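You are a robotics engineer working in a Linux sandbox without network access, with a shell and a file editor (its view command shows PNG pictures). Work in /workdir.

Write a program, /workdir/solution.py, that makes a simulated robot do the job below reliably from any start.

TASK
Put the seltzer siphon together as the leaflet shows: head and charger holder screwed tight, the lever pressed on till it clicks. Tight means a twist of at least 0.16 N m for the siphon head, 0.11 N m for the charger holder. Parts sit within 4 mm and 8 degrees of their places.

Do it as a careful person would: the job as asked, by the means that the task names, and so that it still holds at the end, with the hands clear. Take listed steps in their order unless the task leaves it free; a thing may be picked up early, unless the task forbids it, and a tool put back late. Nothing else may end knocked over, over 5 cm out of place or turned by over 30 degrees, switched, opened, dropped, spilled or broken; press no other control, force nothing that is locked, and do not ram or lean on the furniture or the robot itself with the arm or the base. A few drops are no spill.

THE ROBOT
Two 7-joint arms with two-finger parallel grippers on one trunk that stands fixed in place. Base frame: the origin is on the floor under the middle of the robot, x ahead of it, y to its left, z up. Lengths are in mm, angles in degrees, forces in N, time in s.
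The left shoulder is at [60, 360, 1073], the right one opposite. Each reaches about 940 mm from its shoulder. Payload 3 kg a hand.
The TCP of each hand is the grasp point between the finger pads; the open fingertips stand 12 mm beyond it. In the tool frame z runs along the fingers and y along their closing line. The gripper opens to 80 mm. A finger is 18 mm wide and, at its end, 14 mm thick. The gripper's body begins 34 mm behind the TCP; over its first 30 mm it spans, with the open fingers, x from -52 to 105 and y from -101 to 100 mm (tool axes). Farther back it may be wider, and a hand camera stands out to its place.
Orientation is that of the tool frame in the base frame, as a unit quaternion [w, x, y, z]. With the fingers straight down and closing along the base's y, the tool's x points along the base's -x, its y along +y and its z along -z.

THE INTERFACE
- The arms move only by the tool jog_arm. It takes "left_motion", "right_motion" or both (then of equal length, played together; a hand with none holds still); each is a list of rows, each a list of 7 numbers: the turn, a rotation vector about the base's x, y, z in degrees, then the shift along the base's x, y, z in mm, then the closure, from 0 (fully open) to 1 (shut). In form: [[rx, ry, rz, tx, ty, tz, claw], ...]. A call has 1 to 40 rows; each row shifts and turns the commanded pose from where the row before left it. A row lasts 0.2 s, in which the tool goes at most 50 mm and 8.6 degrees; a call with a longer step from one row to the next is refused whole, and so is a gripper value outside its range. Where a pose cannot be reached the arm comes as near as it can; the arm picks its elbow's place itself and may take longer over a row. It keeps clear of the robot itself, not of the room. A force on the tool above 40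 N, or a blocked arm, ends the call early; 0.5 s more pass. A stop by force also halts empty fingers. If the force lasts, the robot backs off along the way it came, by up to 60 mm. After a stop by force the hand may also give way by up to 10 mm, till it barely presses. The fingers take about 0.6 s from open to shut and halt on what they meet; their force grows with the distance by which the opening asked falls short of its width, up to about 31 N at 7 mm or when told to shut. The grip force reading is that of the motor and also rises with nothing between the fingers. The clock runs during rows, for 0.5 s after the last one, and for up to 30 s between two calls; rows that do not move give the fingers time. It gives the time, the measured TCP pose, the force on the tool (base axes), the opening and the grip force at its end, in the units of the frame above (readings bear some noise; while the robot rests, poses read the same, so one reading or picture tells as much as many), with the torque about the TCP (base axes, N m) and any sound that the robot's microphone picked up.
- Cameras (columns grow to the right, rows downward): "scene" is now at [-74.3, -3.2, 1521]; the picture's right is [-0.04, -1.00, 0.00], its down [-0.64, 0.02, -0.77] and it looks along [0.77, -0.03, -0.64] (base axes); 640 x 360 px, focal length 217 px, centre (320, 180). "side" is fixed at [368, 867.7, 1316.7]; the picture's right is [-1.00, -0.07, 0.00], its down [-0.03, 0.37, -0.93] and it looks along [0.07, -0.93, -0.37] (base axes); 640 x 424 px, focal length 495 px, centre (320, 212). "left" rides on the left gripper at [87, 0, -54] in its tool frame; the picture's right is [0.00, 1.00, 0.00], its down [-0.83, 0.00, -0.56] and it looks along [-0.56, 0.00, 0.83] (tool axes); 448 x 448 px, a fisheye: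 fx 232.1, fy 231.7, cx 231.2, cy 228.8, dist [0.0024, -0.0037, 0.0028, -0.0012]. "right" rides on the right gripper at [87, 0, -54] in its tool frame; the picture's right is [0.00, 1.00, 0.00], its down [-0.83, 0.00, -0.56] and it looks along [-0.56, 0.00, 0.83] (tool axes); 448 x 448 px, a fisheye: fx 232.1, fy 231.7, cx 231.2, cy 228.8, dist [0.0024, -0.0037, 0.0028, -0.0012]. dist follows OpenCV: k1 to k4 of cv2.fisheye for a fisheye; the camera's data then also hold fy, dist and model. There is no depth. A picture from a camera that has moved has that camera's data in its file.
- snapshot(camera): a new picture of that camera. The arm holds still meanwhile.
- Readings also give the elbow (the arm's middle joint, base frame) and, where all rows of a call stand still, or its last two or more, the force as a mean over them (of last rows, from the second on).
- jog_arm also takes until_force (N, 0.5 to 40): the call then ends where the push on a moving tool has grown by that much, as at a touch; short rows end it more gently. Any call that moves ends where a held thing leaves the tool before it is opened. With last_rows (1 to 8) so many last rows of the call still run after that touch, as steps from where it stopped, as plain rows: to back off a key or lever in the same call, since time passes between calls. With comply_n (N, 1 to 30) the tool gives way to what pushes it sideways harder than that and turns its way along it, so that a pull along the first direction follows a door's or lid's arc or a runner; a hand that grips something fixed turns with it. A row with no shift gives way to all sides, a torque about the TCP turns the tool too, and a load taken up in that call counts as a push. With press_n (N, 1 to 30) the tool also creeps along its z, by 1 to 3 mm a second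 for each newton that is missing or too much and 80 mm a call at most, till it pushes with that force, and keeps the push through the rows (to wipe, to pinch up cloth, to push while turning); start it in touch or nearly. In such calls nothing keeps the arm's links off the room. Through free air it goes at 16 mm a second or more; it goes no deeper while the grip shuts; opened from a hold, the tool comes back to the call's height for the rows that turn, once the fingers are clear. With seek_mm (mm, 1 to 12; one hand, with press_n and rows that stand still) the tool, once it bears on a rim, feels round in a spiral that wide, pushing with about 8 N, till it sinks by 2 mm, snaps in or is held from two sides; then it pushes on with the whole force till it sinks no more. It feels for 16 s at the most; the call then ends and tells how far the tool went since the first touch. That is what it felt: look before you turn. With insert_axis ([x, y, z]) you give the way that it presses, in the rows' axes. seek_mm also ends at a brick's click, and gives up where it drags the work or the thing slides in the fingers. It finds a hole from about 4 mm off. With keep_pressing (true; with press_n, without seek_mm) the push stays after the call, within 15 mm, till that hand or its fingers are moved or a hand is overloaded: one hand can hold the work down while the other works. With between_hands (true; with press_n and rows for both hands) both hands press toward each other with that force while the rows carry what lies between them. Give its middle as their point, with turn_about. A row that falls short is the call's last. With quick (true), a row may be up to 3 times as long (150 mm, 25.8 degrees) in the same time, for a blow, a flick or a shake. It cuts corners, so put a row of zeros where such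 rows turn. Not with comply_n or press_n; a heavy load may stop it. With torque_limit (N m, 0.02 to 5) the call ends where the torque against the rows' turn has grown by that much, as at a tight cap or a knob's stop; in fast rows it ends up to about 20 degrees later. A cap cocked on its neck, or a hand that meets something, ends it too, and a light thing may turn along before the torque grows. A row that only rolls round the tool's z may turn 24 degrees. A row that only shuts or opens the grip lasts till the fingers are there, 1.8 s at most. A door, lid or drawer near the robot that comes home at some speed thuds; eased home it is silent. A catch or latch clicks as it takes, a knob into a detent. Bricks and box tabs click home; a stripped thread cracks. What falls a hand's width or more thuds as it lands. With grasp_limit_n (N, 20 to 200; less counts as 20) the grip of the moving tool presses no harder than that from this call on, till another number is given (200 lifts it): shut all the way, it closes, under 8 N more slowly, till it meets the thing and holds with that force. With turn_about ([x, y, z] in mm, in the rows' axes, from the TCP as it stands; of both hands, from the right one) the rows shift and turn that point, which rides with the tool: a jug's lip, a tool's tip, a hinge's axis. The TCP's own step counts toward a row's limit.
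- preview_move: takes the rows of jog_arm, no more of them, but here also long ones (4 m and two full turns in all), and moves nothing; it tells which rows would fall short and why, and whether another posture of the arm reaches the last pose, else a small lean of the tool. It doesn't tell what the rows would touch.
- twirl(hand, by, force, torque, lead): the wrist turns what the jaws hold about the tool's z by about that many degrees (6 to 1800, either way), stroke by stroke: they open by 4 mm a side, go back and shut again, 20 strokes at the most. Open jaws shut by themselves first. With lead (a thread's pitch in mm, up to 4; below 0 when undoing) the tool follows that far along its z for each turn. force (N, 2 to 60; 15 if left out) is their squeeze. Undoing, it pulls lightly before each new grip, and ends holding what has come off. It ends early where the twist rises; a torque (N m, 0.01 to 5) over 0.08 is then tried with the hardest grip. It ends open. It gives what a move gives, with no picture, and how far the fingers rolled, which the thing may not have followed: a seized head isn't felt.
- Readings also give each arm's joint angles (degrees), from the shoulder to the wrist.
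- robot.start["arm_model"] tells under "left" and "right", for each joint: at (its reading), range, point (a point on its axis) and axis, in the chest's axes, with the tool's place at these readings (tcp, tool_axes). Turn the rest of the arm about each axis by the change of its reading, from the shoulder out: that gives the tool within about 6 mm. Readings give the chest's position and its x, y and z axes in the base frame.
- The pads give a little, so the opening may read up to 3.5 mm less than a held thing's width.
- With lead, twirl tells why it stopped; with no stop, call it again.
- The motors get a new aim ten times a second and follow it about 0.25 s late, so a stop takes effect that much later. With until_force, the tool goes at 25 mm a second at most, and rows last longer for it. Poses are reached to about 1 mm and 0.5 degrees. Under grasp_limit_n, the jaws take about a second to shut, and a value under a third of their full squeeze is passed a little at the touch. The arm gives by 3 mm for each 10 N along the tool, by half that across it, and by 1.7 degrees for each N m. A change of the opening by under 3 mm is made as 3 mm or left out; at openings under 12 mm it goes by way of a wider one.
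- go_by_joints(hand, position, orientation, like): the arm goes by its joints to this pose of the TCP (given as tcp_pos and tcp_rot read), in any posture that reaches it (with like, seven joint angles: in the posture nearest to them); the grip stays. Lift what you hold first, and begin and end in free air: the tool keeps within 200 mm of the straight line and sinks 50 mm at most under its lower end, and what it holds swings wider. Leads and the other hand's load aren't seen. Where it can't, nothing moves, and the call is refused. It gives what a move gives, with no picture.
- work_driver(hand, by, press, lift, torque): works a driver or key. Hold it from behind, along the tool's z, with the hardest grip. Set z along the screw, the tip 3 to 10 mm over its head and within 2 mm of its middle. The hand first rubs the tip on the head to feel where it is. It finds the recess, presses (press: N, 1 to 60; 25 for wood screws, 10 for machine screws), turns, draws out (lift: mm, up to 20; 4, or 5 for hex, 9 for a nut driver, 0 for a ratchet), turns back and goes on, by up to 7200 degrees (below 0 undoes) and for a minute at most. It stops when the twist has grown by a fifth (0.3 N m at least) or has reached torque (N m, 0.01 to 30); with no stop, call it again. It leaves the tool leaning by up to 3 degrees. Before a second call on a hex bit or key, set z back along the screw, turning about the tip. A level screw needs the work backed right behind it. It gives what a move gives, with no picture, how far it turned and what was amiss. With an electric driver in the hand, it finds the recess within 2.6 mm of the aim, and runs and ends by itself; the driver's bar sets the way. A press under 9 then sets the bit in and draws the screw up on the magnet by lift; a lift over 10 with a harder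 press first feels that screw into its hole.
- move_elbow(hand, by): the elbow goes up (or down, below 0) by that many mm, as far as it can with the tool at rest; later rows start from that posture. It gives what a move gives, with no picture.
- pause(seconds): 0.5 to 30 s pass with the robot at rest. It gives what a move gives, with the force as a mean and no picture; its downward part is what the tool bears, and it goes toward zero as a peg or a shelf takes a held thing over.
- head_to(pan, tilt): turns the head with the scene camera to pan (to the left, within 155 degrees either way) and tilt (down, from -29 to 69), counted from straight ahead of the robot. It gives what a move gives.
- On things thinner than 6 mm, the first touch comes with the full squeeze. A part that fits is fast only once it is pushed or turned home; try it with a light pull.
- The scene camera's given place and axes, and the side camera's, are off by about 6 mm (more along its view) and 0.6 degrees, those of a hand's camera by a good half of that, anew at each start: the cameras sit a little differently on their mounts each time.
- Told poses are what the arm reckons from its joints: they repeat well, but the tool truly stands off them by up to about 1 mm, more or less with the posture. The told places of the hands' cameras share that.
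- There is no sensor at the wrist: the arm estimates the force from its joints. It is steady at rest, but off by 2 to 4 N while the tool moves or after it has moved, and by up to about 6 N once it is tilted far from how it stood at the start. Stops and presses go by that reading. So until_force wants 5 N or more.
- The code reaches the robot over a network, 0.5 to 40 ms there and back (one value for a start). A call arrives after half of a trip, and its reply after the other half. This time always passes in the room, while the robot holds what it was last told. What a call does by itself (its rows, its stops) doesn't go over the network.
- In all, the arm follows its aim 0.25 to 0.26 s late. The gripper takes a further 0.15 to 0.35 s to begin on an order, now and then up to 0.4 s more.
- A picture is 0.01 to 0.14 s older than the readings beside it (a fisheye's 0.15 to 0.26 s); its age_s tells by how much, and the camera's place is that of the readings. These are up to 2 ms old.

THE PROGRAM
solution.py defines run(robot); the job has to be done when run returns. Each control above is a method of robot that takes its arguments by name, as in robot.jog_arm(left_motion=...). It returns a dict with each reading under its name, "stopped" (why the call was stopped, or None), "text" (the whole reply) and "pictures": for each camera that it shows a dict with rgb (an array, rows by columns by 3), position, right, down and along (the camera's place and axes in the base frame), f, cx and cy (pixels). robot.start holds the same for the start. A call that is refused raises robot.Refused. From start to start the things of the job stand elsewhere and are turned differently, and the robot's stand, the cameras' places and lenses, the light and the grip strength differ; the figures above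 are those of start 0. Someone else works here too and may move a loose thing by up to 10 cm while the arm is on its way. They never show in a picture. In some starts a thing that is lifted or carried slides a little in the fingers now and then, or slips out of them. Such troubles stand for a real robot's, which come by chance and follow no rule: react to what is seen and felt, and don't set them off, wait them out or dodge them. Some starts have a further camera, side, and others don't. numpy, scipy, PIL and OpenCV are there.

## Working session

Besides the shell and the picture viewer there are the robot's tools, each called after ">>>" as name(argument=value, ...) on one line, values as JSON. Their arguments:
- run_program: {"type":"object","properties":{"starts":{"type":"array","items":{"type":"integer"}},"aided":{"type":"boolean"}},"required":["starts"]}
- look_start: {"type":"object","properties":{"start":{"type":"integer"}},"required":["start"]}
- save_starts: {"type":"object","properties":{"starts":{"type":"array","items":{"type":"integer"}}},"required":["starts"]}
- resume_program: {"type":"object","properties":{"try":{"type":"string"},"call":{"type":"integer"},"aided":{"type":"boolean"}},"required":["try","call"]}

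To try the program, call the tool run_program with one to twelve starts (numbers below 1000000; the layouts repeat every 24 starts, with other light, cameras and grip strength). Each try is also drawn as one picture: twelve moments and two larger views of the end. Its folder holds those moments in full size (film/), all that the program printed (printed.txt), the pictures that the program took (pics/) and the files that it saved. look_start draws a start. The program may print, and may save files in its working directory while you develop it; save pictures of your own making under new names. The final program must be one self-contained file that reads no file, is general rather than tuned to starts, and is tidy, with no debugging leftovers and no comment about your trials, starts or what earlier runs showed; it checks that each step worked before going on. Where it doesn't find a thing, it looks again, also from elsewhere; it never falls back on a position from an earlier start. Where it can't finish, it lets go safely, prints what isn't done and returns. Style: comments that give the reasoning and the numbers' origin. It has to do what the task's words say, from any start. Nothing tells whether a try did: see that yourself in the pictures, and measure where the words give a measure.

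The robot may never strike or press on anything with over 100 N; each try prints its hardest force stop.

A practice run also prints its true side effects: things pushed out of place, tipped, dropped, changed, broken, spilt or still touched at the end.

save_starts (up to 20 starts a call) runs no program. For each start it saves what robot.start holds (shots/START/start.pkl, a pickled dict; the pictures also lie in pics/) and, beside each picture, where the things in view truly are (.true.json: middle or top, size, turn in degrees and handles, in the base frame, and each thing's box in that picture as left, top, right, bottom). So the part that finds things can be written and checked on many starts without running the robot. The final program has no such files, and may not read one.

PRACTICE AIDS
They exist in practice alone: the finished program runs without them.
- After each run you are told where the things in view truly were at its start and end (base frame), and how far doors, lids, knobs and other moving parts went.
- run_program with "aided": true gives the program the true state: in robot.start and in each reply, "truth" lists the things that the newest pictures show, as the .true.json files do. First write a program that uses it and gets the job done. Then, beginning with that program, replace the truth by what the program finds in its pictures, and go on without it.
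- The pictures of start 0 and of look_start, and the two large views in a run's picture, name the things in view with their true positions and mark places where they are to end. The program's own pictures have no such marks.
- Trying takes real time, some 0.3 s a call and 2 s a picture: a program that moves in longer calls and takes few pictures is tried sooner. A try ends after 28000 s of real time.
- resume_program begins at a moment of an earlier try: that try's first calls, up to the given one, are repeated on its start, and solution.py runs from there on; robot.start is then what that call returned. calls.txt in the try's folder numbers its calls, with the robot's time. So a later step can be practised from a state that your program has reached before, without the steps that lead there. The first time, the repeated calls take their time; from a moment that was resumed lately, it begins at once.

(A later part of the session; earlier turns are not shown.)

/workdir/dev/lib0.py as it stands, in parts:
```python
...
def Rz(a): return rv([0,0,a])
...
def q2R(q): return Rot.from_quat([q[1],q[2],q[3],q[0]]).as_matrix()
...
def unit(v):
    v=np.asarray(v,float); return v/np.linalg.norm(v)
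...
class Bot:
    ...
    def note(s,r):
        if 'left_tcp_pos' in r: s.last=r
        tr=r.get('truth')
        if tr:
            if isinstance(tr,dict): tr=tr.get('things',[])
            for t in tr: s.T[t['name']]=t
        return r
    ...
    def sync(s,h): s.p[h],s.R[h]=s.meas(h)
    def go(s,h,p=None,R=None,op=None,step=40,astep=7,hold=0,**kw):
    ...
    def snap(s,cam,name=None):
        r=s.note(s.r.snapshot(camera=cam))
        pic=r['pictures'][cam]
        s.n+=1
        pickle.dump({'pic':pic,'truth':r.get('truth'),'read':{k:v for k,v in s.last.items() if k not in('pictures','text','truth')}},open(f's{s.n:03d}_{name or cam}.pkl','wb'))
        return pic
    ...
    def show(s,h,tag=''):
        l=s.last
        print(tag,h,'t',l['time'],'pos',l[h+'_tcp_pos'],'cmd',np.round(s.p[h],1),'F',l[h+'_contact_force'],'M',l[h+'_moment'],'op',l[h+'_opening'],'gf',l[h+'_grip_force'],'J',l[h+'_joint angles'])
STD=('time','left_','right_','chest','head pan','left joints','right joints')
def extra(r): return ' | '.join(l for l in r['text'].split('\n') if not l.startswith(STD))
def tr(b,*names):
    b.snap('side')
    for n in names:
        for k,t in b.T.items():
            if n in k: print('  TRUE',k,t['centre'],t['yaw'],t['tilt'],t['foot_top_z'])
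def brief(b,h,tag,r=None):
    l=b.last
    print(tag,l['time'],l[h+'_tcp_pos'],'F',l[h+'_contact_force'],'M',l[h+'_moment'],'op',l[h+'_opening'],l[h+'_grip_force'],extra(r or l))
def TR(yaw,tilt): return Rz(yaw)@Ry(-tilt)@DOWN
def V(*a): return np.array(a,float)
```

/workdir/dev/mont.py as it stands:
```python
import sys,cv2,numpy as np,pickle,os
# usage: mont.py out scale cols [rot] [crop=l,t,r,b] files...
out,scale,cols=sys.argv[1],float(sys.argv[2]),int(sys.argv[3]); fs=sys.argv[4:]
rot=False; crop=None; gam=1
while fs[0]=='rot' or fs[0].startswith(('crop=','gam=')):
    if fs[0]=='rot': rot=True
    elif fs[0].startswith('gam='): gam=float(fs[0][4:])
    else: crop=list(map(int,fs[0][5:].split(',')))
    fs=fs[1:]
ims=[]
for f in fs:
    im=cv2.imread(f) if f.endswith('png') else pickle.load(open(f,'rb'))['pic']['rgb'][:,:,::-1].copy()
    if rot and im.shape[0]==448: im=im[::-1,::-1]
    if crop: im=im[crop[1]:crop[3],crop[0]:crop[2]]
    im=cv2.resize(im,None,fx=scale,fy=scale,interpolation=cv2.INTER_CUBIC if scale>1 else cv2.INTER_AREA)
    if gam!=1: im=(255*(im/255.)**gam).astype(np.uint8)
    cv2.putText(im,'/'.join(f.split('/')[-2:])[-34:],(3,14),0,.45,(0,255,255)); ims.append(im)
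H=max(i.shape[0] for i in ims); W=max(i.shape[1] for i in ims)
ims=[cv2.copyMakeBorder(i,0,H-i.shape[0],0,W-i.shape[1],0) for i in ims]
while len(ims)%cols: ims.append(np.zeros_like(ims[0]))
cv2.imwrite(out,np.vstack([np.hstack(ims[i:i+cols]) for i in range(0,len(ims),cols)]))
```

View /workdir/dev/v.png

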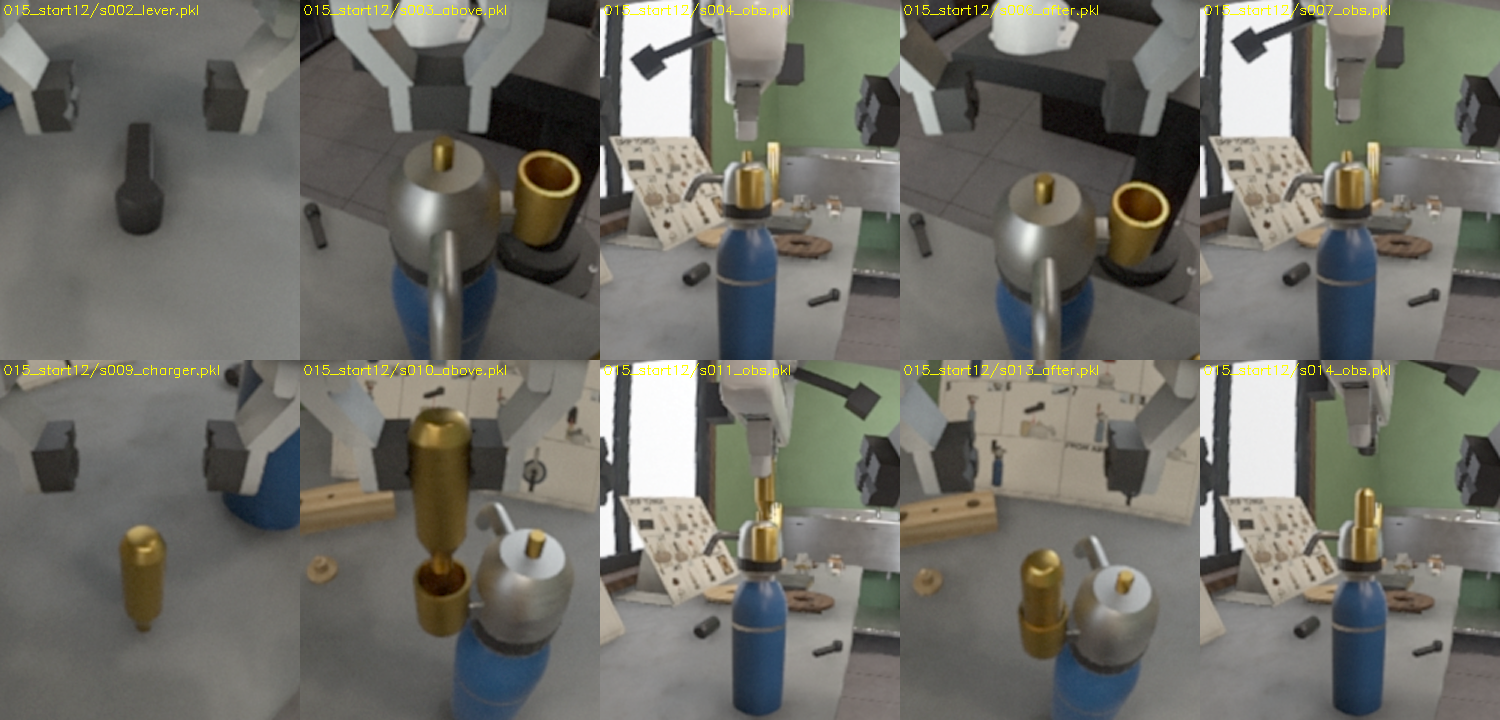

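```bash
cd /workdir; grep " 287.3" runs/015_start12/calls.txt; cat > dev/e11.py <<'E'
def run(robot):
    b=Bot(robot); T=b.T; h='right'
    B=V(633,-67,0); yaw=24
    L=V(570,-252,0)+Rz(-131)@[21.5,0,0]
    b.go(h,b.p[h]+[0,0,50],op=40); b.go(h,L+[0,0,790],TR(49,0),step=20); b.go(h,L+[0,0,746],step=8); b.go(h,op=0,hold=3); brief(b,h,'shut')
    b.go(h,L+[0,0,1000],step=25); b.go(h,B+[0,0,1000],TR(yaw+180,0)); b.sync(h); b.go(h,B+[0,0,982],step=5,hold=2); b.snap(h,'above'); b.snap('left','obs'); tr(b,'lever')
    for z in (976,974,972,970,968,966,964,962,960,958,956,954):
        r=b.go(h,B+[0,0,z],step=3,hold=3); print(z,r['right_tcp_pos'],r['right_contact_force'],extra(r))
        if b.last['right_contact_force'][2]>25: break
    b.go(h,B+[0,0,b.last['right_tcp_pos'][2]]); b.go(h,op=40,hold=3); b.go(h,B+[0,0,1000],step=10); b.snap(h,'after'); b.snap('left','obs'); tr(b,'lever')
    b.go('left',[520,300,1020])
    C=V(612,60,0); S=B+Rz(yaw)@[0,40,0]
    b.go(h,C+[0,0,1000],TR(90,0)); b.go(h,C+[0,0,1000],TR(-40,0)); b.go(h,C+[0,0,830],step=20); b.go(h,C+[0,0,782],step=8); b.go(h,op=0,hold=3)
    b.go(h,C+[0,0,1040],step=25); b.go(h,S+[0,0,1040],TR(10,0)); b.go(h,S+[0,0,971],step=5)
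    b.go(h,op=30,hold=3); b.go(h,S+[0,0,1040],step=10); tr(b,'soda','holder')
    t=T['charger holder']; Hc=V(*t['centre']); u=Rz(t['yaw'])@[1,0,0]; R=TR(t['yaw'],-45); G=Hc+u*8; P=G-R[:,2]*3.5
    b.go(h,[700,-250,1040],TR(t['yaw'],0),op=60); b.go(h,P+[0,0,100],R); b.show(h); b.sync(h); b.go(h,P+[0,0,1],R,step=8); b.snap(h,'holder'); b.go(h,op=0,hold=3); brief(b,h,'shut')
    R=TR(t['yaw'],45); Q=V(720,-230,0); P2=Q+[0,0,730+37+1]-R[:,2]*3.5
    b.go(h,P+[0,0,70],step=15); b.go(h,P2+[0,0,40],R); b.show(h); b.go(h,P2,step=6);  b.snap(h,'holder'); tr(b,'holder'); b.go(h,op=60,hold=3); b.go(h,P2+[0,0,60],step=10); tr(b,'holder')
    Q=V(*T['charger holder']['centre'][:2],0); b.go(h,Q+[0,0,830],TR(90,0)); b.go(h,Q+[0,0,772],step=8); b.go(h,op=0,hold=3); brief(b,h,'shut')
    b.go(h,Q+[0,0,1050],step=25)
    RL=TR(-65,75); PL=B+[0,0,826]-RL[:,2]*6; a=unit(RL[:,2]*[1,1,0])
    b.go('left',PL-a*130+[0,0,100],RL); b.sync('left'); b.go('left',PL-a*60,RL,step=15); b.go('left',PL,step=6); b.go('left',op=0,hold=3); brief(b,'left','hold')
    b.go(h,S+[0,0,1050],TR(200,0)); b.go(h,S+[0,0,1032],step=6,hold=2); b.snap(h,'above'); tr(b,'holder')
    for z in (1000,992,988,985,982,979,976):
        r=b.go(h,S+[0,0,z],step=3,hold=3); print(z,r['right_tcp_pos'],r['right_contact_force'],extra(r))
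        if b.last['right_contact_force'][2]>6: break
    b.snap(h,'on'); tr(b,'holder')
E
cat dev/lib0.py dev/e11.py > solution.py
```

```text
200 287.3 s jog_arm
```

>>> resume_program(try="015_start12", call=200, aided=true)

```text
start 12: the program ran to its end; ended at 406 s after 74 calls; force stops 0; side effects: ss body on the floor; ss sleeve on the floor; ss seal on the floor; ss riser on the floor; ss head on the floor; ss lever on the floor; picture: runs/016_start12/film.png
truly, at the start (base frame, mm): siphon body middle [633.0, -67.0, 819.0], turned 149.0 degrees; neck sleeve middle [844.0, 221.0, 779.0], turned -69.0 degrees; red seal middle [765.0, 150.0, 752.0], turned -111.0 degrees; riser tube middle [864.0, 170.0, 825.0], turned -69.0 degrees; soda charger middle [612.0, 60.0, 762.0], turned 4.0 degrees; siphon head middle [747.0, -119.0, 762.0], turned -6.0 degrees; siphon lever middle [649.0, -197.0, 738.0], turned -134.0 degrees; charger holder middle [794.0, -255.0, 746.0], turned 88.0 degrees; drying peg middle [765.0, 150.0, 743.0], turned -111.0 degrees; gold-rimmed coupe middle [735.0, 455.0, 774.0], turned -90.0 degrees; dark shelf ring middle [660.0, -500.0, 747.0], turned -90.0 degrees
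truly, at the end (base frame, mm): siphon body middle [87.0, 341.0, 30.0], turned -139.0 degrees; soda charger middle [43.0, 263.0, 9.0], turned 48.0 degrees; siphon head middle [170.0, 268.0, 46.0], turned 40.0 degrees; siphon lever middle [547.0, 95.0, 8.0], turned -11.0 degrees; charger holder middle [617.0, -30.0, 963.0], turned 18.0 degrees; drying peg middle [765.0, 150.0, 743.0], turned -111.0 degrees; drying block middle [864.0, 170.0, 750.0], turned -69.0 degrees; leaflet middle [1044.0, 4.0, 863.0], turned -92.0 degrees; dark shelf ring middle [660.0, -500.0, 747.0], turned -90.0 degrees
shut 293.2 [555.9, -268.1, 745.8] F [0.1, -0.3, 2.2] M [0.06, 0.06, 0.0] op 18.3 34.0 
  TRUE siphon lever [613.0, -75.0, 975.0] 23.0 0 [967.0, 984.0]
976 [633.1, -66.9, 976.7] [-1.0, 0.3, 1.1] 
974 [633.1, -67.0, 974.7] [-1.0, 1.9, 1.2] 
972 [632.8, -67.0, 972.4] [-0.6, 1.2, 1.5] 
970 [633.0, -67.0, 970.5] [-0.5, 1.1, 0.8] 
968 [632.9, -66.7, 968.6] [-0.1, 1.2, 1.0] 
966 [632.9, -66.7, 967.3] [0.3, 1.4, 1.3] 
964 [633.2, -66.5, 967.2] [-0.3, 0.9, 5.5] 
962 [633.5, -66.3, 967.1] [-1.2, 0.3, 9.1] 
960 [633.3, -66.2, 967.0] [-0.6, -0.2, 10.5] 
958 [633.3, -66.2, 967.0] [-1.0, -0.4, 13.9] 
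956 [633.4, -66.5, 966.9] [-1.4, 0.3, 17.1] 
954 [633.9, -66.0, 966.9] [-2.2, -1.4, 20.9] 
  TRUE siphon lever [613.0, -75.0, 958.0] 22.0 6 [947.0, 970.0]
  TRUE soda charger [616.0, -30.0, 950.0] 55.0 0 [918.0, 983.0]
  TRUE charger holder [794.0, -255.0, 746.0] 88.0 90 [730.0, 762.0]
 right t 355.6 pos [794.7, -243.7, 850.2] cmd [ 794.4 -244.5  848.5] F [0.6, -0.1, 1.9] M [0.16, 0.06, -0.05] op 60.5 gf 0.1 J [30.1, 67.9, -22.7, 51.1, -20.9, 80.7, -63.2]
shut 360.5 [794.5, -245.0, 749.4] F [2.6, 1.4, -0.7] M [-0.17, 0.13, -0.2] op 31.0 34.1 
 right t 365.3 pos [720.1, -231.8, 811.1] cmd [ 719.9 -232.5  810.5] F [-0.8, 0.1, 0.3] M [0.04, -0.05, 0.0] op 31.0 gf 33.9 J [-19.8, 47.8, 26.5, 98.2, 38.6, 43.4, -119.5]
  TRUE charger holder [721.0, -230.0, 761.0] -92.0 0 [732.0, 790.0]
  TRUE charger holder [721.0, -230.0, 759.0] -92.0 0 [730.0, 787.0]
shut 376.9 [722.1, -230.2, 773.2] F [-0.4, 0.2, 2.0] M [0.03, 0.05, -0.08] op 31.6 34.2 
hold 388.8 [630.5, -60.2, 827.7] F [-1.6, -1.9, 3.3] M [0.57, 0.28, 0.39] op 0.0 23.8 
  TRUE charger holder [617.0, -31.0, 1019.0] 18.0 0 [990.0, 1048.0]
1000 [618.1, -30.6, 1001.0] [-2.1, -0.6, 2.7] 
992 [618.1, -30.3, 992.8] [-1.6, -0.1, 1.6] 
988 [618.3, -30.3, 989.6] [-0.5, -1.9, 1.7] 
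985 [617.6, -30.5, 986.2] [-0.6, -0.5, 0.9] 
982 [617.7, -30.4, 983.2] [-0.6, -0.8, 1.0] 
979 [617.6, -30.5, 980.3] [0.1, -0.3, 0.7] 
976 [617.7, -30.3, 976.8] [-0.8, 0.0, 0.8] 
  TRUE charger holder [617.0, -30.0, 963.0] 18.0 0 [934.0, 991.0]
```

```bash
cd /workdir; head -5 runs/016_start12/printed.txt; tail -1 runs/016_start12/calls.txt;  python3 dev/mont.py dev/v.png 1.7 4 rot gam=0.7 crop=120,60,320,300 $(ls runs/016_start12/s*.pkl | grep -v side)
```

```text
shut 293.2 [555.9, -268.1, 745.8] F [0.1, -0.3, 2.2] M [0.06, 0.06, 0.0] op 18.3 34.0 
  TRUE siphon lever [613.0, -75.0, 975.0] 23.0 0 [967.0, 984.0]
976 [633.1, -66.9, 976.7] [-1.0, 0.3, 1.1] 
974 [633.1, -67.0, 974.7] [-1.0, 1.9, 1.2] 
972 [632.8, -67.0, 972.4] [-0.6, 1.2, 1.5] 
274 406.1 s snapshot
```

View /workdir/dev/v.png

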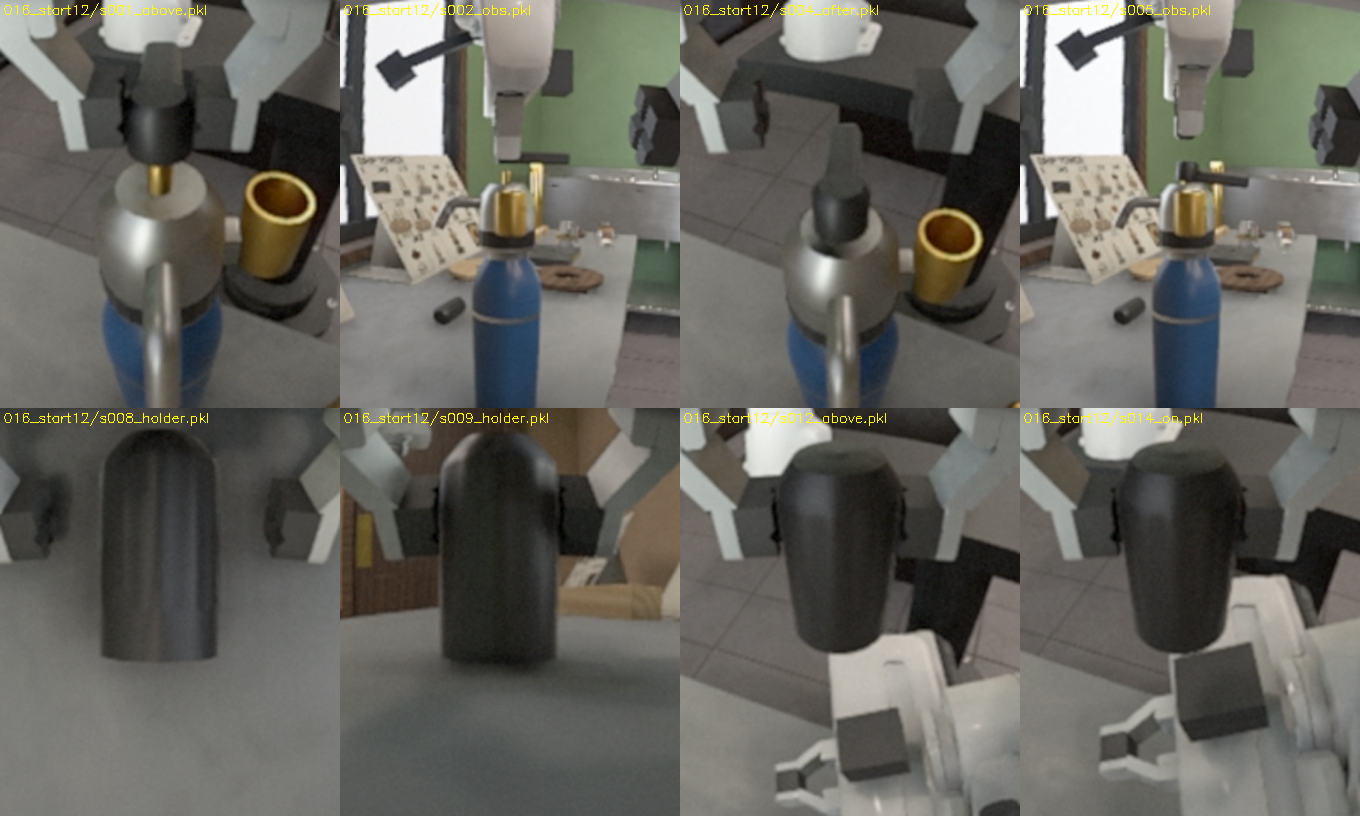

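```bash
cd /workdir; ls runs/016_start12/film | tr '\n' ' '; python3 dev/mont.py dev/v.png 1 4 crop=0,60,400,424 runs/016_start12/s0{07,10,11,13}_side.pkl; sed -n '1,30p' runs/016_start12/calls.txt | tr '\n' ';' | cut -c1-100; awk '$1>200' runs/016_start12/calls.txt | tr '\n' ';' | sed 's/ s jog_arm/j/g; s/ s snapshot/s/g'
```

```text
00_267s.png 01_281s.png 02_281s.png 03_296s.png 04_312s.png 05_333s.png 06_333s.png 07_351s.png 08_371s.png 09_393s.png 10_393s.png 11_406s.png 1 2.8 s jog_arm;2 4.0 s jog_arm;3 7.1 s jog_arm;4 9.4 s jog_arm;5 10.7 s jog_arm;6 12.7 s jog_arm;7 
201 288.2j;202 289.7j;203 291.4j;204 293.2j;205 295.9j;206 301.0j;207 302.7j;208 302.8s;209 302.8s;210 302.8s;211 304.4j;212 305.7j;213 307.0j;214 308.3j;215 309.7j;216 311.0j;217 312.3j;218 313.6j;219 315.0j;220 316.3j;221 317.6j;222 318.9j;223 319.7j;224 321.6j;225 322.9j;226 322.9s;227 323.0s;228 323.0s;229 324.5j;230 328.6j;231 333.0j;232 335.3j;233 337.0j;234 338.8j;235 341.5j;236 343.6j;237 346.9j;238 348.6j;239 350.6j;240 350.6s;241 353.5j;242 355.6j;243 358.7j;244 358.8s;245 360.5j;246 362.2j;247 365.3j;248 367.2j;249 367.2s;250 367.2s;251 369.0j;252 370.7j;253 370.7s;254 372.8j;255 374.9j;256 376.9j;257 379.8j;258 381.9j;259 384.2j;260 386.7j;261 388.8j;262 392.6j;263 394.1j;264 394.1s;265 394.1s;266 397.5j;267 399.2j;268 400.7j;269 402.1j;270 403.4j;271 404.7j;272 406.0j;273 406.0s;274 406.1s;
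```

View /workdir/dev/v.png

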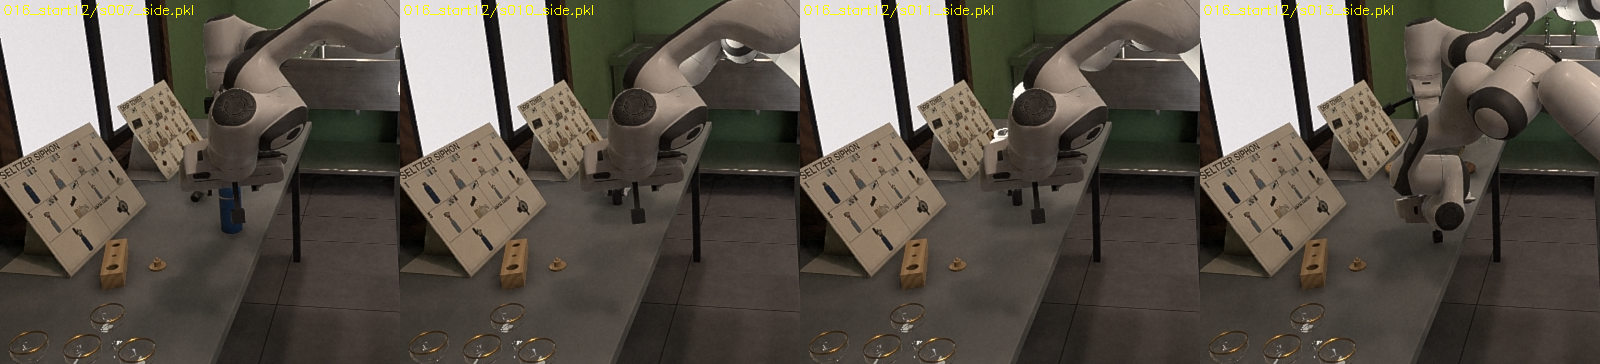

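```bash
cd /workdir; cat > dev/e12.py <<'E'
def run(robot):
    b=Bot(robot); T=b.T; h='right'
    B=V(633,-67,0); yaw=24; b.p[h]=B+[0,0,954]
    for z in (952,950,948,946):
        r=b.go(h,B+[0,0,z],step=3,hold=3); print(z,r['right_tcp_pos'],r['right_contact_force'],extra(r),[k for k in r if not k.startswith(STD)])
        if b.last['right_contact_force'][2]>32 or 'click' in r['text']: break
    b.go(h,B+[0,0,b.last['right_tcp_pos'][2]]); b.go(h,op=40,hold=3); b.go(h,B+[0,0,1000],step=10); b.snap(h,'after'); b.snap('left','obs'); tr(b,'lever')
    b.go('left',[520,300,1020])
    C=V(612,60,0); S=B+Rz(yaw)@[0,40,0]
    b.go(h,C+[0,0,1000],TR(90,0)); b.go(h,C+[0,0,1000],TR(-40,0)); b.go(h,C+[0,0,830],step=20); b.go(h,C+[0,0,782],step=8); b.go(h,op=0,hold=3)
    b.go(h,C+[0,0,1040],step=25); b.go(h,S+[0,0,1040],TR(10,0)); b.go(h,S+[0,0,971],step=5)
    b.go(h,op=30,hold=3); b.go(h,S+[0,0,1040],step=10)
    b.go(h,[794,-255,1000],TR(88,0),op=60); b.go(h,[794,-255,800],step=25); b.go(h,[794,-255,749],step=10); b.go(h,op=0,hold=3); brief(b,h,'shut')
    b.go(h,[794,-255,790]); b.go(h,[760,-260,790],TR(-60,0)); b.go(h,[760,-260,750],step=8); b.go(h,op=60,hold=3); b.go(h,[760,-260,800]); tr(b,'holder')
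    t=T['charger holder']; Hc=V(*t['centre']); u=Rz(t['yaw'])@[1,0,0]; R=TR(t['yaw'],-45); G=Hc+u*8; P=G-R[:,2]*3.5
    b.go(h,P+[0,0,50],R); b.show(h); b.sync(h); b.go(h,P+[0,0,1],R,step=8); b.go(h,op=0,hold=3); brief(b,h,'shut')
    R=TR(-50,45); Q=V(800,-330,0); P2=Q+[0,0,730+37+1]-R[:,2]*3.5
    b.go(h,P+[0,0,70],step=15); b.go(h,R=TR(-60,0)); b.go(h,R=TR(88,0)); R=TR(88,45); Q=V(720,-230,0); P2=Q+[0,0,730+37+1]-R[:,2]*3.5
    b.go(h,P2+[0,0,40],R); b.sync(h); b.go(h,P2,R,step=6); b.go(h,op=60,hold=3); b.go(h,P2+[0,0,60],step=10); tr(b,'holder','body')
    Q=V(*T['charger holder']['centre'][:2],0); b.go(h,Q+[0,0,830],TR(90,0)); b.go(h,Q+[0,0,772],step=8); b.go(h,op=0,hold=3); brief(b,h,'shut')
    b.go(h,Q+[0,0,1050],step=25)
    RL=TR(-65,75); PL=B+[0,0,826]-RL[:,2]*6; a=unit(RL[:,2]*[1,1,0])
    b.go('left',PL-a*130+[0,0,100],RL); b.sync('left'); b.go('left',PL-a*60,RL,step=15); b.go('left',PL,step=6); b.go('left',op=0,hold=3); brief(b,'left','hold')
    b.go(h,S+[0,0,1050],TR(200,0)); b.go(h,S+[0,0,1032],step=6,hold=2); b.snap(h,'above'); tr(b,'holder')
    for z in (1000,988,985,982,979,976):
        r=b.go(h,S+[0,0,z],step=3,hold=3); print(z,r['right_tcp_pos'],r['right_contact_force'],extra(r))
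        if b.last['right_contact_force'][2]>4: break
    b.snap(h,'on'); tr(b,'holder')
E
cat dev/lib0.py dev/e12.py > solution.py
```

```text
(no output)
```

>>> resume_program(try="016_start12", call=222, aided=true)

```text
start 12: the program ran to its end; ended at 428 s after 58 calls; force stops 0; side effects: ss body is still touched; ss charger is still touched; picture: runs/017_start12/film.png
truly, at the start (base frame, mm): siphon body middle [633.0, -67.0, 819.0], turned 149.0 degrees; neck sleeve middle [844.0, 221.0, 779.0], turned -69.0 degrees; red seal middle [765.0, 150.0, 752.0], turned -111.0 degrees; riser tube middle [864.0, 170.0, 825.0], turned -69.0 degrees; soda charger middle [612.0, 60.0, 762.0], turned 4.0 degrees; siphon head middle [747.0, -119.0, 762.0], turned -6.0 degrees; siphon lever middle [649.0, -197.0, 738.0], turned -134.0 degrees; charger holder middle [794.0, -255.0, 746.0], turned 88.0 degrees; drying peg middle [765.0, 150.0, 743.0], turned -111.0 degrees; gold-rimmed coupe middle [735.0, 455.0, 774.0], turned -90.0 degrees; dark shelf ring middle [660.0, -500.0, 747.0], turned -90.0 degrees
truly, at the end (base frame, mm): siphon body middle [632.0, -67.0, 819.0], turned 150.0 degrees; soda charger middle [617.0, -30.0, 950.0], turned 55.0 degrees; siphon head middle [644.0, -46.0, 928.0], turned 24.0 degrees; siphon lever middle [613.0, -75.0, 959.0], turned 23.0 degrees; charger holder middle [721.0, -229.0, 745.0], turned -92.0 degrees; drying peg middle [765.0, 150.0, 743.0], turned -111.0 degrees; drying block middle [864.0, 170.0, 750.0], turned -69.0 degrees; leaflet middle [1044.0, 4.0, 863.0], turned -92.0 degrees; dark shelf ring middle [660.0, -500.0, 747.0], turned -90.0 degrees; shelf rest middle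 [660.0, -500.0, 736.0], turned -90.0 degrees
952 [634.2, -66.1, 966.0] [-3.5, -0.2, 23.2] heard: snap ['stopped', 'text', 'heard', 'truth', 'pictures']
950 [634.3, -66.1, 966.0] [-3.1, -0.4, 25.9]  ['stopped', 'text', 'truth', 'pictures']
948 [634.2, -65.9, 965.3] [-3.2, -0.5, 28.1]  ['stopped', 'text', 'truth', 'pictures']
946 [634.9, -65.5, 964.6] [-4.0, -1.9, 31.7]  ['stopped', 'text', 'truth', 'pictures']
  TRUE siphon lever [613.0, -75.0, 959.0] 23.0 0 [950.0, 967.0]
shut 364.2 [794.5, -253.9, 750.3] F [-0.9, 1.1, -0.1] M [-0.02, 0.01, -0.02] op 30.4 33.8 
  TRUE charger holder [760.0, -255.0, 746.0] -150.0 90 [730.0, 762.0]
 right t 378.0 pos [752.7, -258.9, 800.5] cmd [ 750.9 -260.2  798.5] F [1.0, 0.9, -0.8] M [0.02, 0.19, 0.05] op 60.5 gf 0.1 J [22.7, 44.7, -13.9, 100.4, 115.2, 21.0, 57.4]
shut 381.6 [750.6, -260.1, 748.9] F [0.0, -1.2, -0.9] M [0.12, 0.21, 0.11] op 57.0 34.4 
  TRUE charger holder [721.0, -229.0, 745.0] -92.0 90 [726.0, 765.0]
  TRUE siphon body [633.0, -67.0, 819.0] 150.0 0 [730.0, 908.0]
shut 406.4 [721.4, -228.8, 773.3] F [0.5, 0.4, 0.4] M [-0.04, 0.04, 0.05] op 0.0 26.7 
hold 417.9 [630.3, -62.1, 827.7] F [-0.8, -0.2, 5.7] M [0.64, 0.43, 0.17] op 61.4 34.0 
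  TRUE charger holder [721.0, -229.0, 745.0] -92.0 90 [726.0, 765.0]
1000 [617.4, -30.9, 1001.4] [-0.6, -1.7, 0.3] 
988 [617.9, -30.2, 995.0] [-1.7, -1.6, 11.5] 
  TRUE charger holder [721.0, -229.0, 745.0] -92.0 90 [726.0, 765.0]
```

```bash
cd /workdir; grep -B1 " 378.0" runs/017_start12/calls.txt; python3 - <<'E'
s=open('dev/e12.py').read().split('\n')
i=[k for k,l in enumerate(s) if l.startswith("    t=T['charger holder']")][0]
o=s[:2]+["    B=V(633,-67,0); yaw=24; S=B+Rz(yaw)@[0,40,0]; tr(b,'holder'); T['charger holder']['yaw']=-60"]+s[i:]
o='\n'.join(o)+'''
    def J(rows,**k): return b.note(robot.jog_arm(right_motion=rows,**k))
    def say(tag):
        l=b.last; R=q2R(l['right_tcp_rot']); print(tag,l['time'],l['right_tcp_pos'],round(np.degrees(np.arctan2(-R[1,0],-R[0,0]))),l['right_contact_force'][2],l['right_moment'][2],l['right_opening'],extra(l)[:150])
    done=False
    for stroke in range(3):
        for i in range(3 if stroke<2 else 9):
            r=J([[0,0,-5 if stroke<2 else -2.5,0,0,0,1]]*(18 if stroke<2 else 12),press_n=4,torque_limit=0.35); say('turn')
            if r['stopped']: done=True; break
        tr(b,'holder')
        if done: break
        J([[0,0,0,0,0,2,1]]); J([[0,0,0,0,0,0,.5]]*4); J([[0,0,18,0,0,0,.5]]*15); J([[0,0,0,0,0,0,1]]*4); say('regrip')
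    b.snap(h,'on'); tr(b,'head','lever')
'''
open('dev/e13.py','w').write(o)
E
cat dev/lib0.py dev/e13.py > solution.py
```

```text
253 374.4 s snapshot
254 378.0 s jog_arm
```

>>> resume_program(try="017_start12", call=253, aided=true)

```text
start 12: the program ran to its end; ended at 457 s after 44 calls; force stops 0; side effects: ss body is still touched; ss lever is still touched; ss holder is still touched; picture: runs/018_start12/film.png
truly, at the start (base frame, mm): siphon body middle [633.0, -67.0, 819.0], turned 149.0 degrees; neck sleeve middle [844.0, 221.0, 779.0], turned -69.0 degrees; red seal middle [765.0, 150.0, 752.0], turned -111.0 degrees; riser tube middle [864.0, 170.0, 825.0], turned -69.0 degrees; soda charger middle [612.0, 60.0, 762.0], turned 4.0 degrees; siphon head middle [747.0, -119.0, 762.0], turned -6.0 degrees; siphon lever middle [649.0, -197.0, 738.0], turned -134.0 degrees; charger holder middle [794.0, -255.0, 746.0], turned 88.0 degrees; drying peg middle [765.0, 150.0, 743.0], turned -111.0 degrees; gold-rimmed coupe middle [735.0, 455.0, 774.0], turned -90.0 degrees; dark shelf ring middle [660.0, -500.0, 747.0], turned -90.0 degrees
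truly, at the end (base frame, mm): siphon body middle [633.0, -68.0, 819.0], turned 152.0 degrees; soda charger middle [616.0, -32.0, 950.0], turned 57.0 degrees; siphon head middle [644.0, -47.0, 928.0], turned 26.0 degrees; siphon lever middle [614.0, -76.0, 959.0], turned 25.0 degrees; charger holder middle [615.0, -32.0, 963.0], turned -79.0 degrees; drying peg middle [765.0, 150.0, 743.0], turned -111.0 degrees; drying block middle [864.0, 170.0, 750.0], turned -69.0 degrees; leaflet middle [1044.0, 4.0, 863.0], turned -92.0 degrees; dark shelf ring middle [660.0, -500.0, 747.0], turned -90.0 degrees
  TRUE charger holder [760.0, -255.0, 746.0] -150.0 90 [730.0, 762.0]
 right t 376.6 pos [765.3, -263.5, 798.7] cmd [ 765.2 -264.1  798.5] F [0.7, -0.2, -0.5] M [0.16, -0.14, -0.05] op 60.5 gf 0.1 J [3.9, 71.9, -13.4, 46.7, 48.5, 93.1, 45.3]
shut 380.4 [765.1, -264.2, 749.7] F [-1.9, -0.2, 2.3] M [-0.13, -0.39, -0.12] op 31.0 34.4 
  TRUE charger holder [720.0, -229.0, 759.0] -91.0 0 [730.0, 787.0]
  TRUE siphon body [633.0, -67.0, 819.0] 150.0 0 [730.0, 908.0]
shut 402.3 [719.2, -230.4, 772.2] F [-0.6, -0.8, -0.7] M [0.06, 0.07, 0.09] op 31.6 33.9 
hold 413.8 [630.8, -60.9, 827.5] F [1.1, -0.8, 4.7] M [0.51, 0.11, 0.02] op 61.4 34.1 
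  TRUE charger holder [615.0, -32.0, 1019.0] 19.0 0 [990.0, 1048.0]
1000 [616.0, -31.3, 1001.3] [-1.7, 0.5, 2.2] 
988 [616.0, -31.3, 989.1] [-0.8, -0.6, -0.6] 
985 [616.1, -30.7, 988.1] [-1.8, -0.2, 3.3] 
982 [616.0, -30.7, 988.0] [-2.5, 0.3, 7.7] 
  TRUE charger holder [615.0, -31.0, 975.0] 19.0 0 [946.0, 1004.0]
turn 431.2 [615.7, -31.0, 979.3] 110 3.3 0.05 31.6 
turn 435.4 [616.1, -30.9, 978.8] 20 2.7 0.0 31.6 
turn 439.5 [615.4, -30.9, 978.4] -70 3.7 -0.09 31.6 
  TRUE charger holder [616.0, -32.0, 965.0] 109.0 0 [936.0, 993.0]
regrip 447.2 [615.9, -31.5, 979.4] -160 1.3 0.12 31.6 
turn 451.3 [615.9, -30.9, 978.7] 110 4.4 0.03 31.6 
turn 455.5 [616.2, -30.9, 978.2] 20 3.3 0.02 31.6 
turn 456.7 [616.1, -31.5, 978.1] 10 0.1 -0.02 31.6 stopped in row 4 (right hand): the torque grew by the amount asked; the commanded pose is now the measured one
  TRUE charger holder [615.0, -32.0, 963.0] -79.0 0 [935.0, 992.0]
  TRUE siphon head [644.0, -47.0, 928.0] 26.0 0 [896.0, 961.0]
  TRUE siphon lever [614.0, -76.0, 959.0] 25.0 0 [950.0, 967.0]
```

```bash
cd /workdir; tail -1 runs/018_start12/calls.txt;  python3 dev/mont.py dev/v.png 1.7 4 rot gam=0.7 crop=120,60,320,300 $(ls runs/018_start12/s*.pkl runs/017_start12/s001*.pkl| grep -v side)
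```

```text
297 456.8 s snapshot
```

View /workdir/dev/v.png

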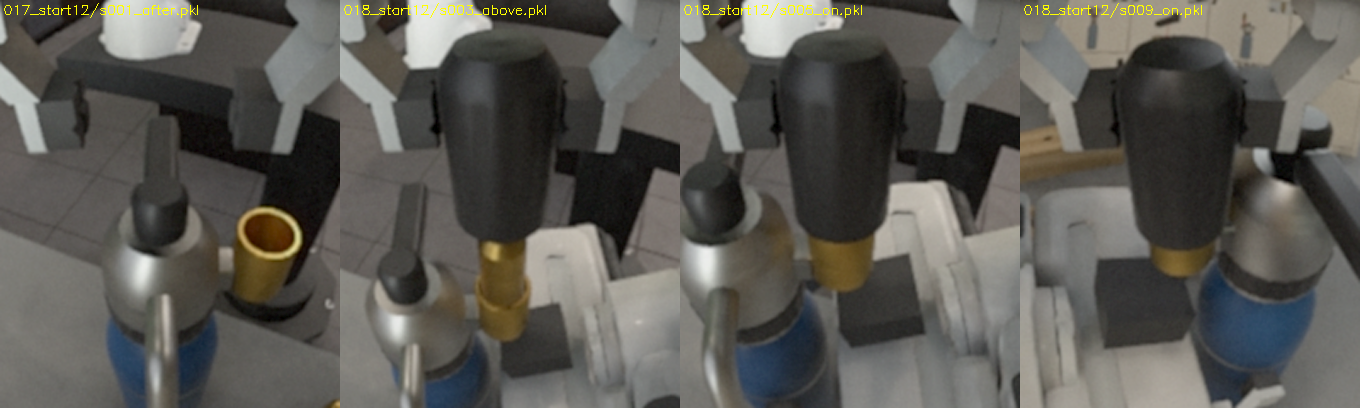

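```bash
cd /workdir; cat > dev/e14.py <<'E'
def run(robot):
    b=Bot(robot); T=b.T; h='right'
    def J(rows,**k): return b.note(robot.jog_arm(right_motion=rows,**k))
    def say(tag):
        l=b.last; R=q2R(l['right_tcp_rot']); print(tag,l['right_tcp_pos'][2],round(np.degrees(np.arctan2(-R[1,0],-R[0,0])),1),l['right_contact_force'][2],l['right_moment'][2],l['right_opening'],extra(l)[:250])
    J([[0,0,3,0,0,0,1]]);J([[0,0,0,0,0,0,.52]]*4); J([[0,0,0,0,0,3.5,.52]]*2); J([[0,0,18,0,0,0,.52]]*10); J([[0,0,0,0,0,0,1]]*4); say('regrip')
    m0=b.last['right_moment'][2]
    for i in range(40):
        r=J([[0,0,-2,0,0,0,1]]*(4 if i<6 else 2)+[[0,0,0,0,0,0,1]]*2); say(i)
        if r['right_moment'][2]-m0>0.6 or 'heard' in r: break
        if i>24: break
    tr(b,'holder')
    r=b.note(robot.twirl(hand='right',by=40,torque=0.2,lead=2,force=30)); print(extra(r)); tr(b,'holder')
    b.sync(h); b.claw[h]=.4; b.go(h,b.p[h]+[0,0,60],step=15); b.go(h,b.p[h]+[0,-200,30]);
    b.go('left',b.p['left']+[0,0,10],step=5); b.go('left',b.p['left']+[-20,110,0],Rz(-35)@b.R['left'],step=10); b.go('left',b.p['left']+[0,0,-10],step=4); b.go('left',op=80,hold=3); b.go('left',b.p['left']-unit(b.R['left'][:,2]*[1,1,0])*70,step=10)
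E
cat dev/lib0.py dev/e14.py > solution.py
```

```text
(no output)
```

>>> resume_program(try="018_start12", call=297, aided=true)

```text
start 12: the program ran to its end; ended at 519 s after 41 calls; force stops 0; side effects: none; picture: runs/019_start12/film.png
truly, at the start (base frame, mm): siphon body middle [633.0, -67.0, 819.0], turned 149.0 degrees; neck sleeve middle [844.0, 221.0, 779.0], turned -69.0 degrees; red seal middle [765.0, 150.0, 752.0], turned -111.0 degrees; riser tube middle [864.0, 170.0, 825.0], turned -69.0 degrees; soda charger middle [612.0, 60.0, 762.0], turned 4.0 degrees; siphon head middle [747.0, -119.0, 762.0], turned -6.0 degrees; siphon lever middle [649.0, -197.0, 738.0], turned -134.0 degrees; charger holder middle [794.0, -255.0, 746.0], turned 88.0 degrees; drying peg middle [765.0, 150.0, 743.0], turned -111.0 degrees; gold-rimmed coupe middle [735.0, 455.0, 774.0], turned -90.0 degrees; dark shelf ring middle [660.0, -500.0, 747.0], turned -90.0 degrees
truly, at the end (base frame, mm): siphon body middle [609.0, 42.0, 819.0], turned 118.0 degrees; soda charger middle [614.0, 81.0, 950.0], turned 23.0 degrees; siphon head middle [629.0, 53.0, 928.0], turned -7.0 degrees; siphon lever middle [588.0, 45.0, 959.0], turned -8.0 degrees; charger holder middle [613.0, 81.0, 963.0], turned 82.0 degrees; drying peg middle [765.0, 150.0, 743.0], turned -111.0 degrees; drying block middle [864.0, 170.0, 750.0], turned -69.0 degrees; gold-rimmed coupe middle [735.0, 455.0, 774.0], turned -90.0 degrees; dark shelf ring middle [660.0, -500.0, 747.0], turned -90.0 degrees; leaflet middle [1044.0, 4.0, 863.0], turned -92.0 degrees; shelf rest middle [660.0, -500.0, 736.0], turned -90.0 degrees; gold-rimmed coupe middle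 [635.0, 550.0, 774.0], turned -90.0 degrees; gold-rimmed coupe middle [735.0, 550.0, 774.0], turned -90.0 degrees
regrip 985.1 -167.1 -0.1 0.13 30.7 
0 985.1 -175.0 0.6 0.17 30.7 
1 985.2 176.9 -1.0 0.06 30.7 
2 985.1 169.0 -1.3 0.06 30.7 
3 985.1 160.7 -1.0 -0.07 30.7 
4 985.0 152.8 1.2 0.03 30.7 
5 985.0 144.7 -1.4 0.0 30.7 
6 984.9 141.0 -1.0 0.06 30.7 
7 984.9 136.7 -1.1 0.1 30.7 
8 984.9 132.7 -1.2 0.11 30.7 
9 984.8 128.9 -0.2 0.04 30.7 
10 984.8 124.7 0.3 0.11 30.7 
11 984.8 121.0 0.4 0.08 30.7 
12 984.8 117.1 1.3 0.0 30.7 
13 984.8 112.8 0.3 -0.01 30.7 
14 984.8 108.8 1.7 -0.02 30.7 
15 984.7 105.0 -0.4 -0.06 30.7 
16 984.7 100.7 0.0 -0.06 30.7 
17 984.8 96.9 0.4 0.05 30.7 
18 984.7 92.8 0.4 0.06 30.7 
19 984.7 88.5 -0.2 -0.02 30.7 
20 984.7 84.7 0.6 -0.05 30.7 
21 984.7 80.8 0.4 -0.03 30.7 
22 984.6 76.8 0.3 0.0 30.7 
23 984.7 72.8 -0.3 0.02 30.7 
24 984.6 68.9 -0.4 -0.01 30.7 
25 984.6 64.8 1.2 0.06 30.7 
  TRUE charger holder [616.0, -31.0, 963.0] 157.0 1 [934.0, 992.0]
fingers rolled: 40.0 | strokes: 1
  TRUE charger holder [615.0, -33.0, 963.0] 117.0 0 [934.0, 991.0]
```

```bash
cd /workdir; grep -B1 twirl runs/019_start12/calls.txt; cat > dev/e15.py <<'E'
def run(robot):
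    b=Bot(robot); T=b.T; h='right'
    def J(rows,**k): return b.note(robot.jog_arm(right_motion=rows,**k))
    def say(tag):
        l=b.last; R=q2R(l['right_tcp_rot']); print(round(np.degrees(np.arctan2(-R[1,0],-R[0,0]))),l['right_tcp_pos'][2],l['right_moment'][2],l['left_moment'][2],extra(l)[:250],end=' ; ')
    J([[0,0,-5,0,0,0,1]]*16,press_n=3); say(0)
    for i in range(26):
        r=J([[0,0,-1,0,0,0,1]]*3+[[0,0,0,0,0,0,1]]*2); say(i)
        if 'heard' in r: break
        if i in (16,19,22): tr(b,'holder')
    tr(b,'holder')
    r=b.note(robot.twirl(hand='right',by=40,torque=0.2,lead=2,force=30)); print(extra(r)); tr(b,'holder','head','body')
E
cat dev/lib0.py dev/e15.py > solution.py
```

```text
329 501.3 s snapshot
330 506.7 s twirl
```

>>> resume_program(try="019_start12", call=329, aided=true)

```text
start 12: the program ran to its end; ended at 566 s after 33 calls; force stops 0; side effects: ss body is still touched; picture: runs/020_start12/film.png
truly, at the start (base frame, mm): siphon body middle [633.0, -67.0, 819.0], turned 149.0 degrees; neck sleeve middle [844.0, 221.0, 779.0], turned -69.0 degrees; red seal middle [765.0, 150.0, 752.0], turned -111.0 degrees; riser tube middle [864.0, 170.0, 825.0], turned -69.0 degrees; soda charger middle [612.0, 60.0, 762.0], turned 4.0 degrees; siphon head middle [747.0, -119.0, 762.0], turned -6.0 degrees; siphon lever middle [649.0, -197.0, 738.0], turned -134.0 degrees; charger holder middle [794.0, -255.0, 746.0], turned 88.0 degrees; drying peg middle [765.0, 150.0, 743.0], turned -111.0 degrees; gold-rimmed coupe middle [735.0, 455.0, 774.0], turned -90.0 degrees; dark shelf ring middle [660.0, -500.0, 747.0], turned -90.0 degrees
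truly, at the end (base frame, mm): siphon body middle [633.0, -68.0, 819.0], turned 153.0 degrees; siphon head middle [644.0, -47.0, 928.0], turned 27.0 degrees; siphon lever middle [614.0, -77.0, 959.0], turned 26.0 degrees; charger holder middle [615.0, -33.0, 962.0], turned -21.0 degrees; drying peg middle [765.0, 150.0, 743.0], turned -111.0 degrees; drying block middle [864.0, 170.0, 750.0], turned -69.0 degrees; leaflet middle [1044.0, 4.0, 863.0], turned -92.0 degrees; dark shelf ring middle [660.0, -500.0, 747.0], turned -90.0 degrees
-15 984.7 0.05 0.04  ; -18 984.7 0.05 0.05  ; -21 984.7 0.09 0.05  ; -24 984.4 0.06 0.05  ; -27 984.4 0.04 0.07  ; -30 984.4 0.06 0.12  ; -33 984.3 0.04 0.15  ; -36 984.3 0.05 0.09  ; -39 984.3 0.08 0.19  ; -42 984.3 0.03 0.11  ; -45 984.2 0.08 0.17  ; -48 984.2 0.08 0.17  ; -51 984.2 0.09 0.21  ; -54 984.2 0.08 0.2  ; -57 984.2 0.12 0.19  ; -60 984.2 0.1 0.16  ; -63 984.1 0.06 0.14  ; -66 984.1 0.1 0.17  ;   TRUE charger holder [616.0, -33.0, 962.0] 27.0 0 [933.0, 991.0]
-69 984.2 0.12 0.2  ; -72 984.0 0.07 0.17  ; -75 984.1 0.05 0.4  ;   TRUE charger holder [616.0, -33.0, 962.0] 18.0 0 [933.0, 991.0]
-78 984.0 0.07 0.28  ; -81 984.0 0.07 0.3  ; -84 984.1 0.04 0.3  ;   TRUE charger holder [616.0, -33.0, 962.0] 9.0 0 [933.0, 991.0]
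-87 984.0 0.08 0.34  ; -90 983.9 0.06 0.27  ; -93 983.9 0.1 0.3  ;   TRUE charger holder [616.0, -33.0, 962.0] 0.0 0 [933.0, 991.0]
fingers rolled: 11.0 | strokes: 2 | stopped: the twist at the wrist rose to the torque asked for
  TRUE charger holder [615.0, -33.0, 962.0] -21.0 0 [933.0, 991.0]
  TRUE siphon head [644.0, -47.0, 928.0] 27.0 0 [896.0, 961.0]
  TRUE siphon body [633.0, -68.0, 819.0] 153.0 0 [730.0, 908.0]
```

```bash
cd /workdir; grep -B1 twirl runs/020_start12/calls.txt; cat > dev/e15.py <<'E'
def run(robot):
    b=Bot(robot); T=b.T; h='right'
    def J(rows,**k): return b.note(robot.jog_arm(right_motion=rows,**k))
    def say(tag):
        l=b.last; R=q2R(l['right_tcp_rot']); print(round(np.degrees(np.arctan2(-R[1,0],-R[0,0]))),l['right_moment'][2],l['left_moment'][2],extra(l)[:250],end=' ; ')
    J([[0,0,0,0,0,0,.52]]*4); J([[0,0,18,0,0,0,.52]]*10); J([[0,0,0,0,0,0,1]]*4); say('regrip')
    for i in range(18):
        r=J([[0,0,-1,0,0,0,1]]*3+[[0,0,0,0,0,0,1]]*2); say(i)
        if 'heard' in r: break
        if i%4==3: tr(b,'holder')
    tr(b,'holder')
E
cat dev/lib0.py dev/e15.py > solution.py
```

```text
360 545.0 s snapshot
361 565.5 s twirl
```

>>> resume_program(try="020_start12", call=360, aided=true)

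```text
start 12: the program ran to its end; ended at 579 s after 26 calls; force stops 0; side effects: ss body is still touched; ss holder is still touched; picture: runs/021_start12/film.png
truly, at the start (base frame, mm): siphon body middle [633.0, -67.0, 819.0], turned 149.0 degrees; neck sleeve middle [844.0, 221.0, 779.0], turned -69.0 degrees; red seal middle [765.0, 150.0, 752.0], turned -111.0 degrees; riser tube middle [864.0, 170.0, 825.0], turned -69.0 degrees; soda charger middle [612.0, 60.0, 762.0], turned 4.0 degrees; siphon head middle [747.0, -119.0, 762.0], turned -6.0 degrees; siphon lever middle [649.0, -197.0, 738.0], turned -134.0 degrees; charger holder middle [794.0, -255.0, 746.0], turned 88.0 degrees; drying peg middle [765.0, 150.0, 743.0], turned -111.0 degrees; gold-rimmed coupe middle [735.0, 455.0, 774.0], turned -90.0 degrees; dark shelf ring middle [660.0, -500.0, 747.0], turned -90.0 degrees
truly, at the end (base frame, mm): siphon body middle [633.0, -68.0, 819.0], turned 153.0 degrees; siphon head middle [644.0, -47.0, 928.0], turned 26.0 degrees; siphon lever middle [614.0, -77.0, 959.0], turned 25.0 degrees; charger holder middle [615.0, -33.0, 962.0], turned -23.0 degrees; drying peg middle [765.0, 150.0, 743.0], turned -111.0 degrees; drying block middle [864.0, 170.0, 750.0], turned -69.0 degrees; leaflet middle [1044.0, 4.0, 863.0], turned -92.0 degrees; dark shelf ring middle [660.0, -500.0, 747.0], turned -90.0 degrees; shelf rest middle [660.0, -500.0, 736.0], turned -90.0 degrees
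87 0.02 0.2  ; 84 0.12 0.0  ; 81 0.18 -0.01  ; 78 0.14 0.11  ; 75 0.24 0.04  ;   TRUE charger holder [615.0, -33.0, 962.0] -12.0 0 [933.0, 991.0]
72 0.2 0.02  ; 69 0.2 -0.02  ; 66 0.13 -0.03  ; 63 0.36 -0.18  ;   TRUE charger holder [615.0, -33.0, 962.0] -23.0 0 [933.0, 990.0]
60 0.31 -0.17  ; 57 0.27 -0.11  ; 54 0.36 -0.19  ; 52 0.6 -0.39  ;   TRUE charger holder [615.0, -33.0, 962.0] -23.0 0 [933.0, 991.0]
49 0.78 -0.64  ; 46 0.68 -0.53  ; 43 0.57 -0.42  ; 40 0.55 -0.34  ;   TRUE charger holder [615.0, -33.0, 962.0] -23.0 0 [933.0, 990.0]
36 0.5 -0.29  ; 33 0.44 -0.25  ;   TRUE charger holder [615.0, -33.0, 962.0] -23.0 0 [933.0, 990.0]
```

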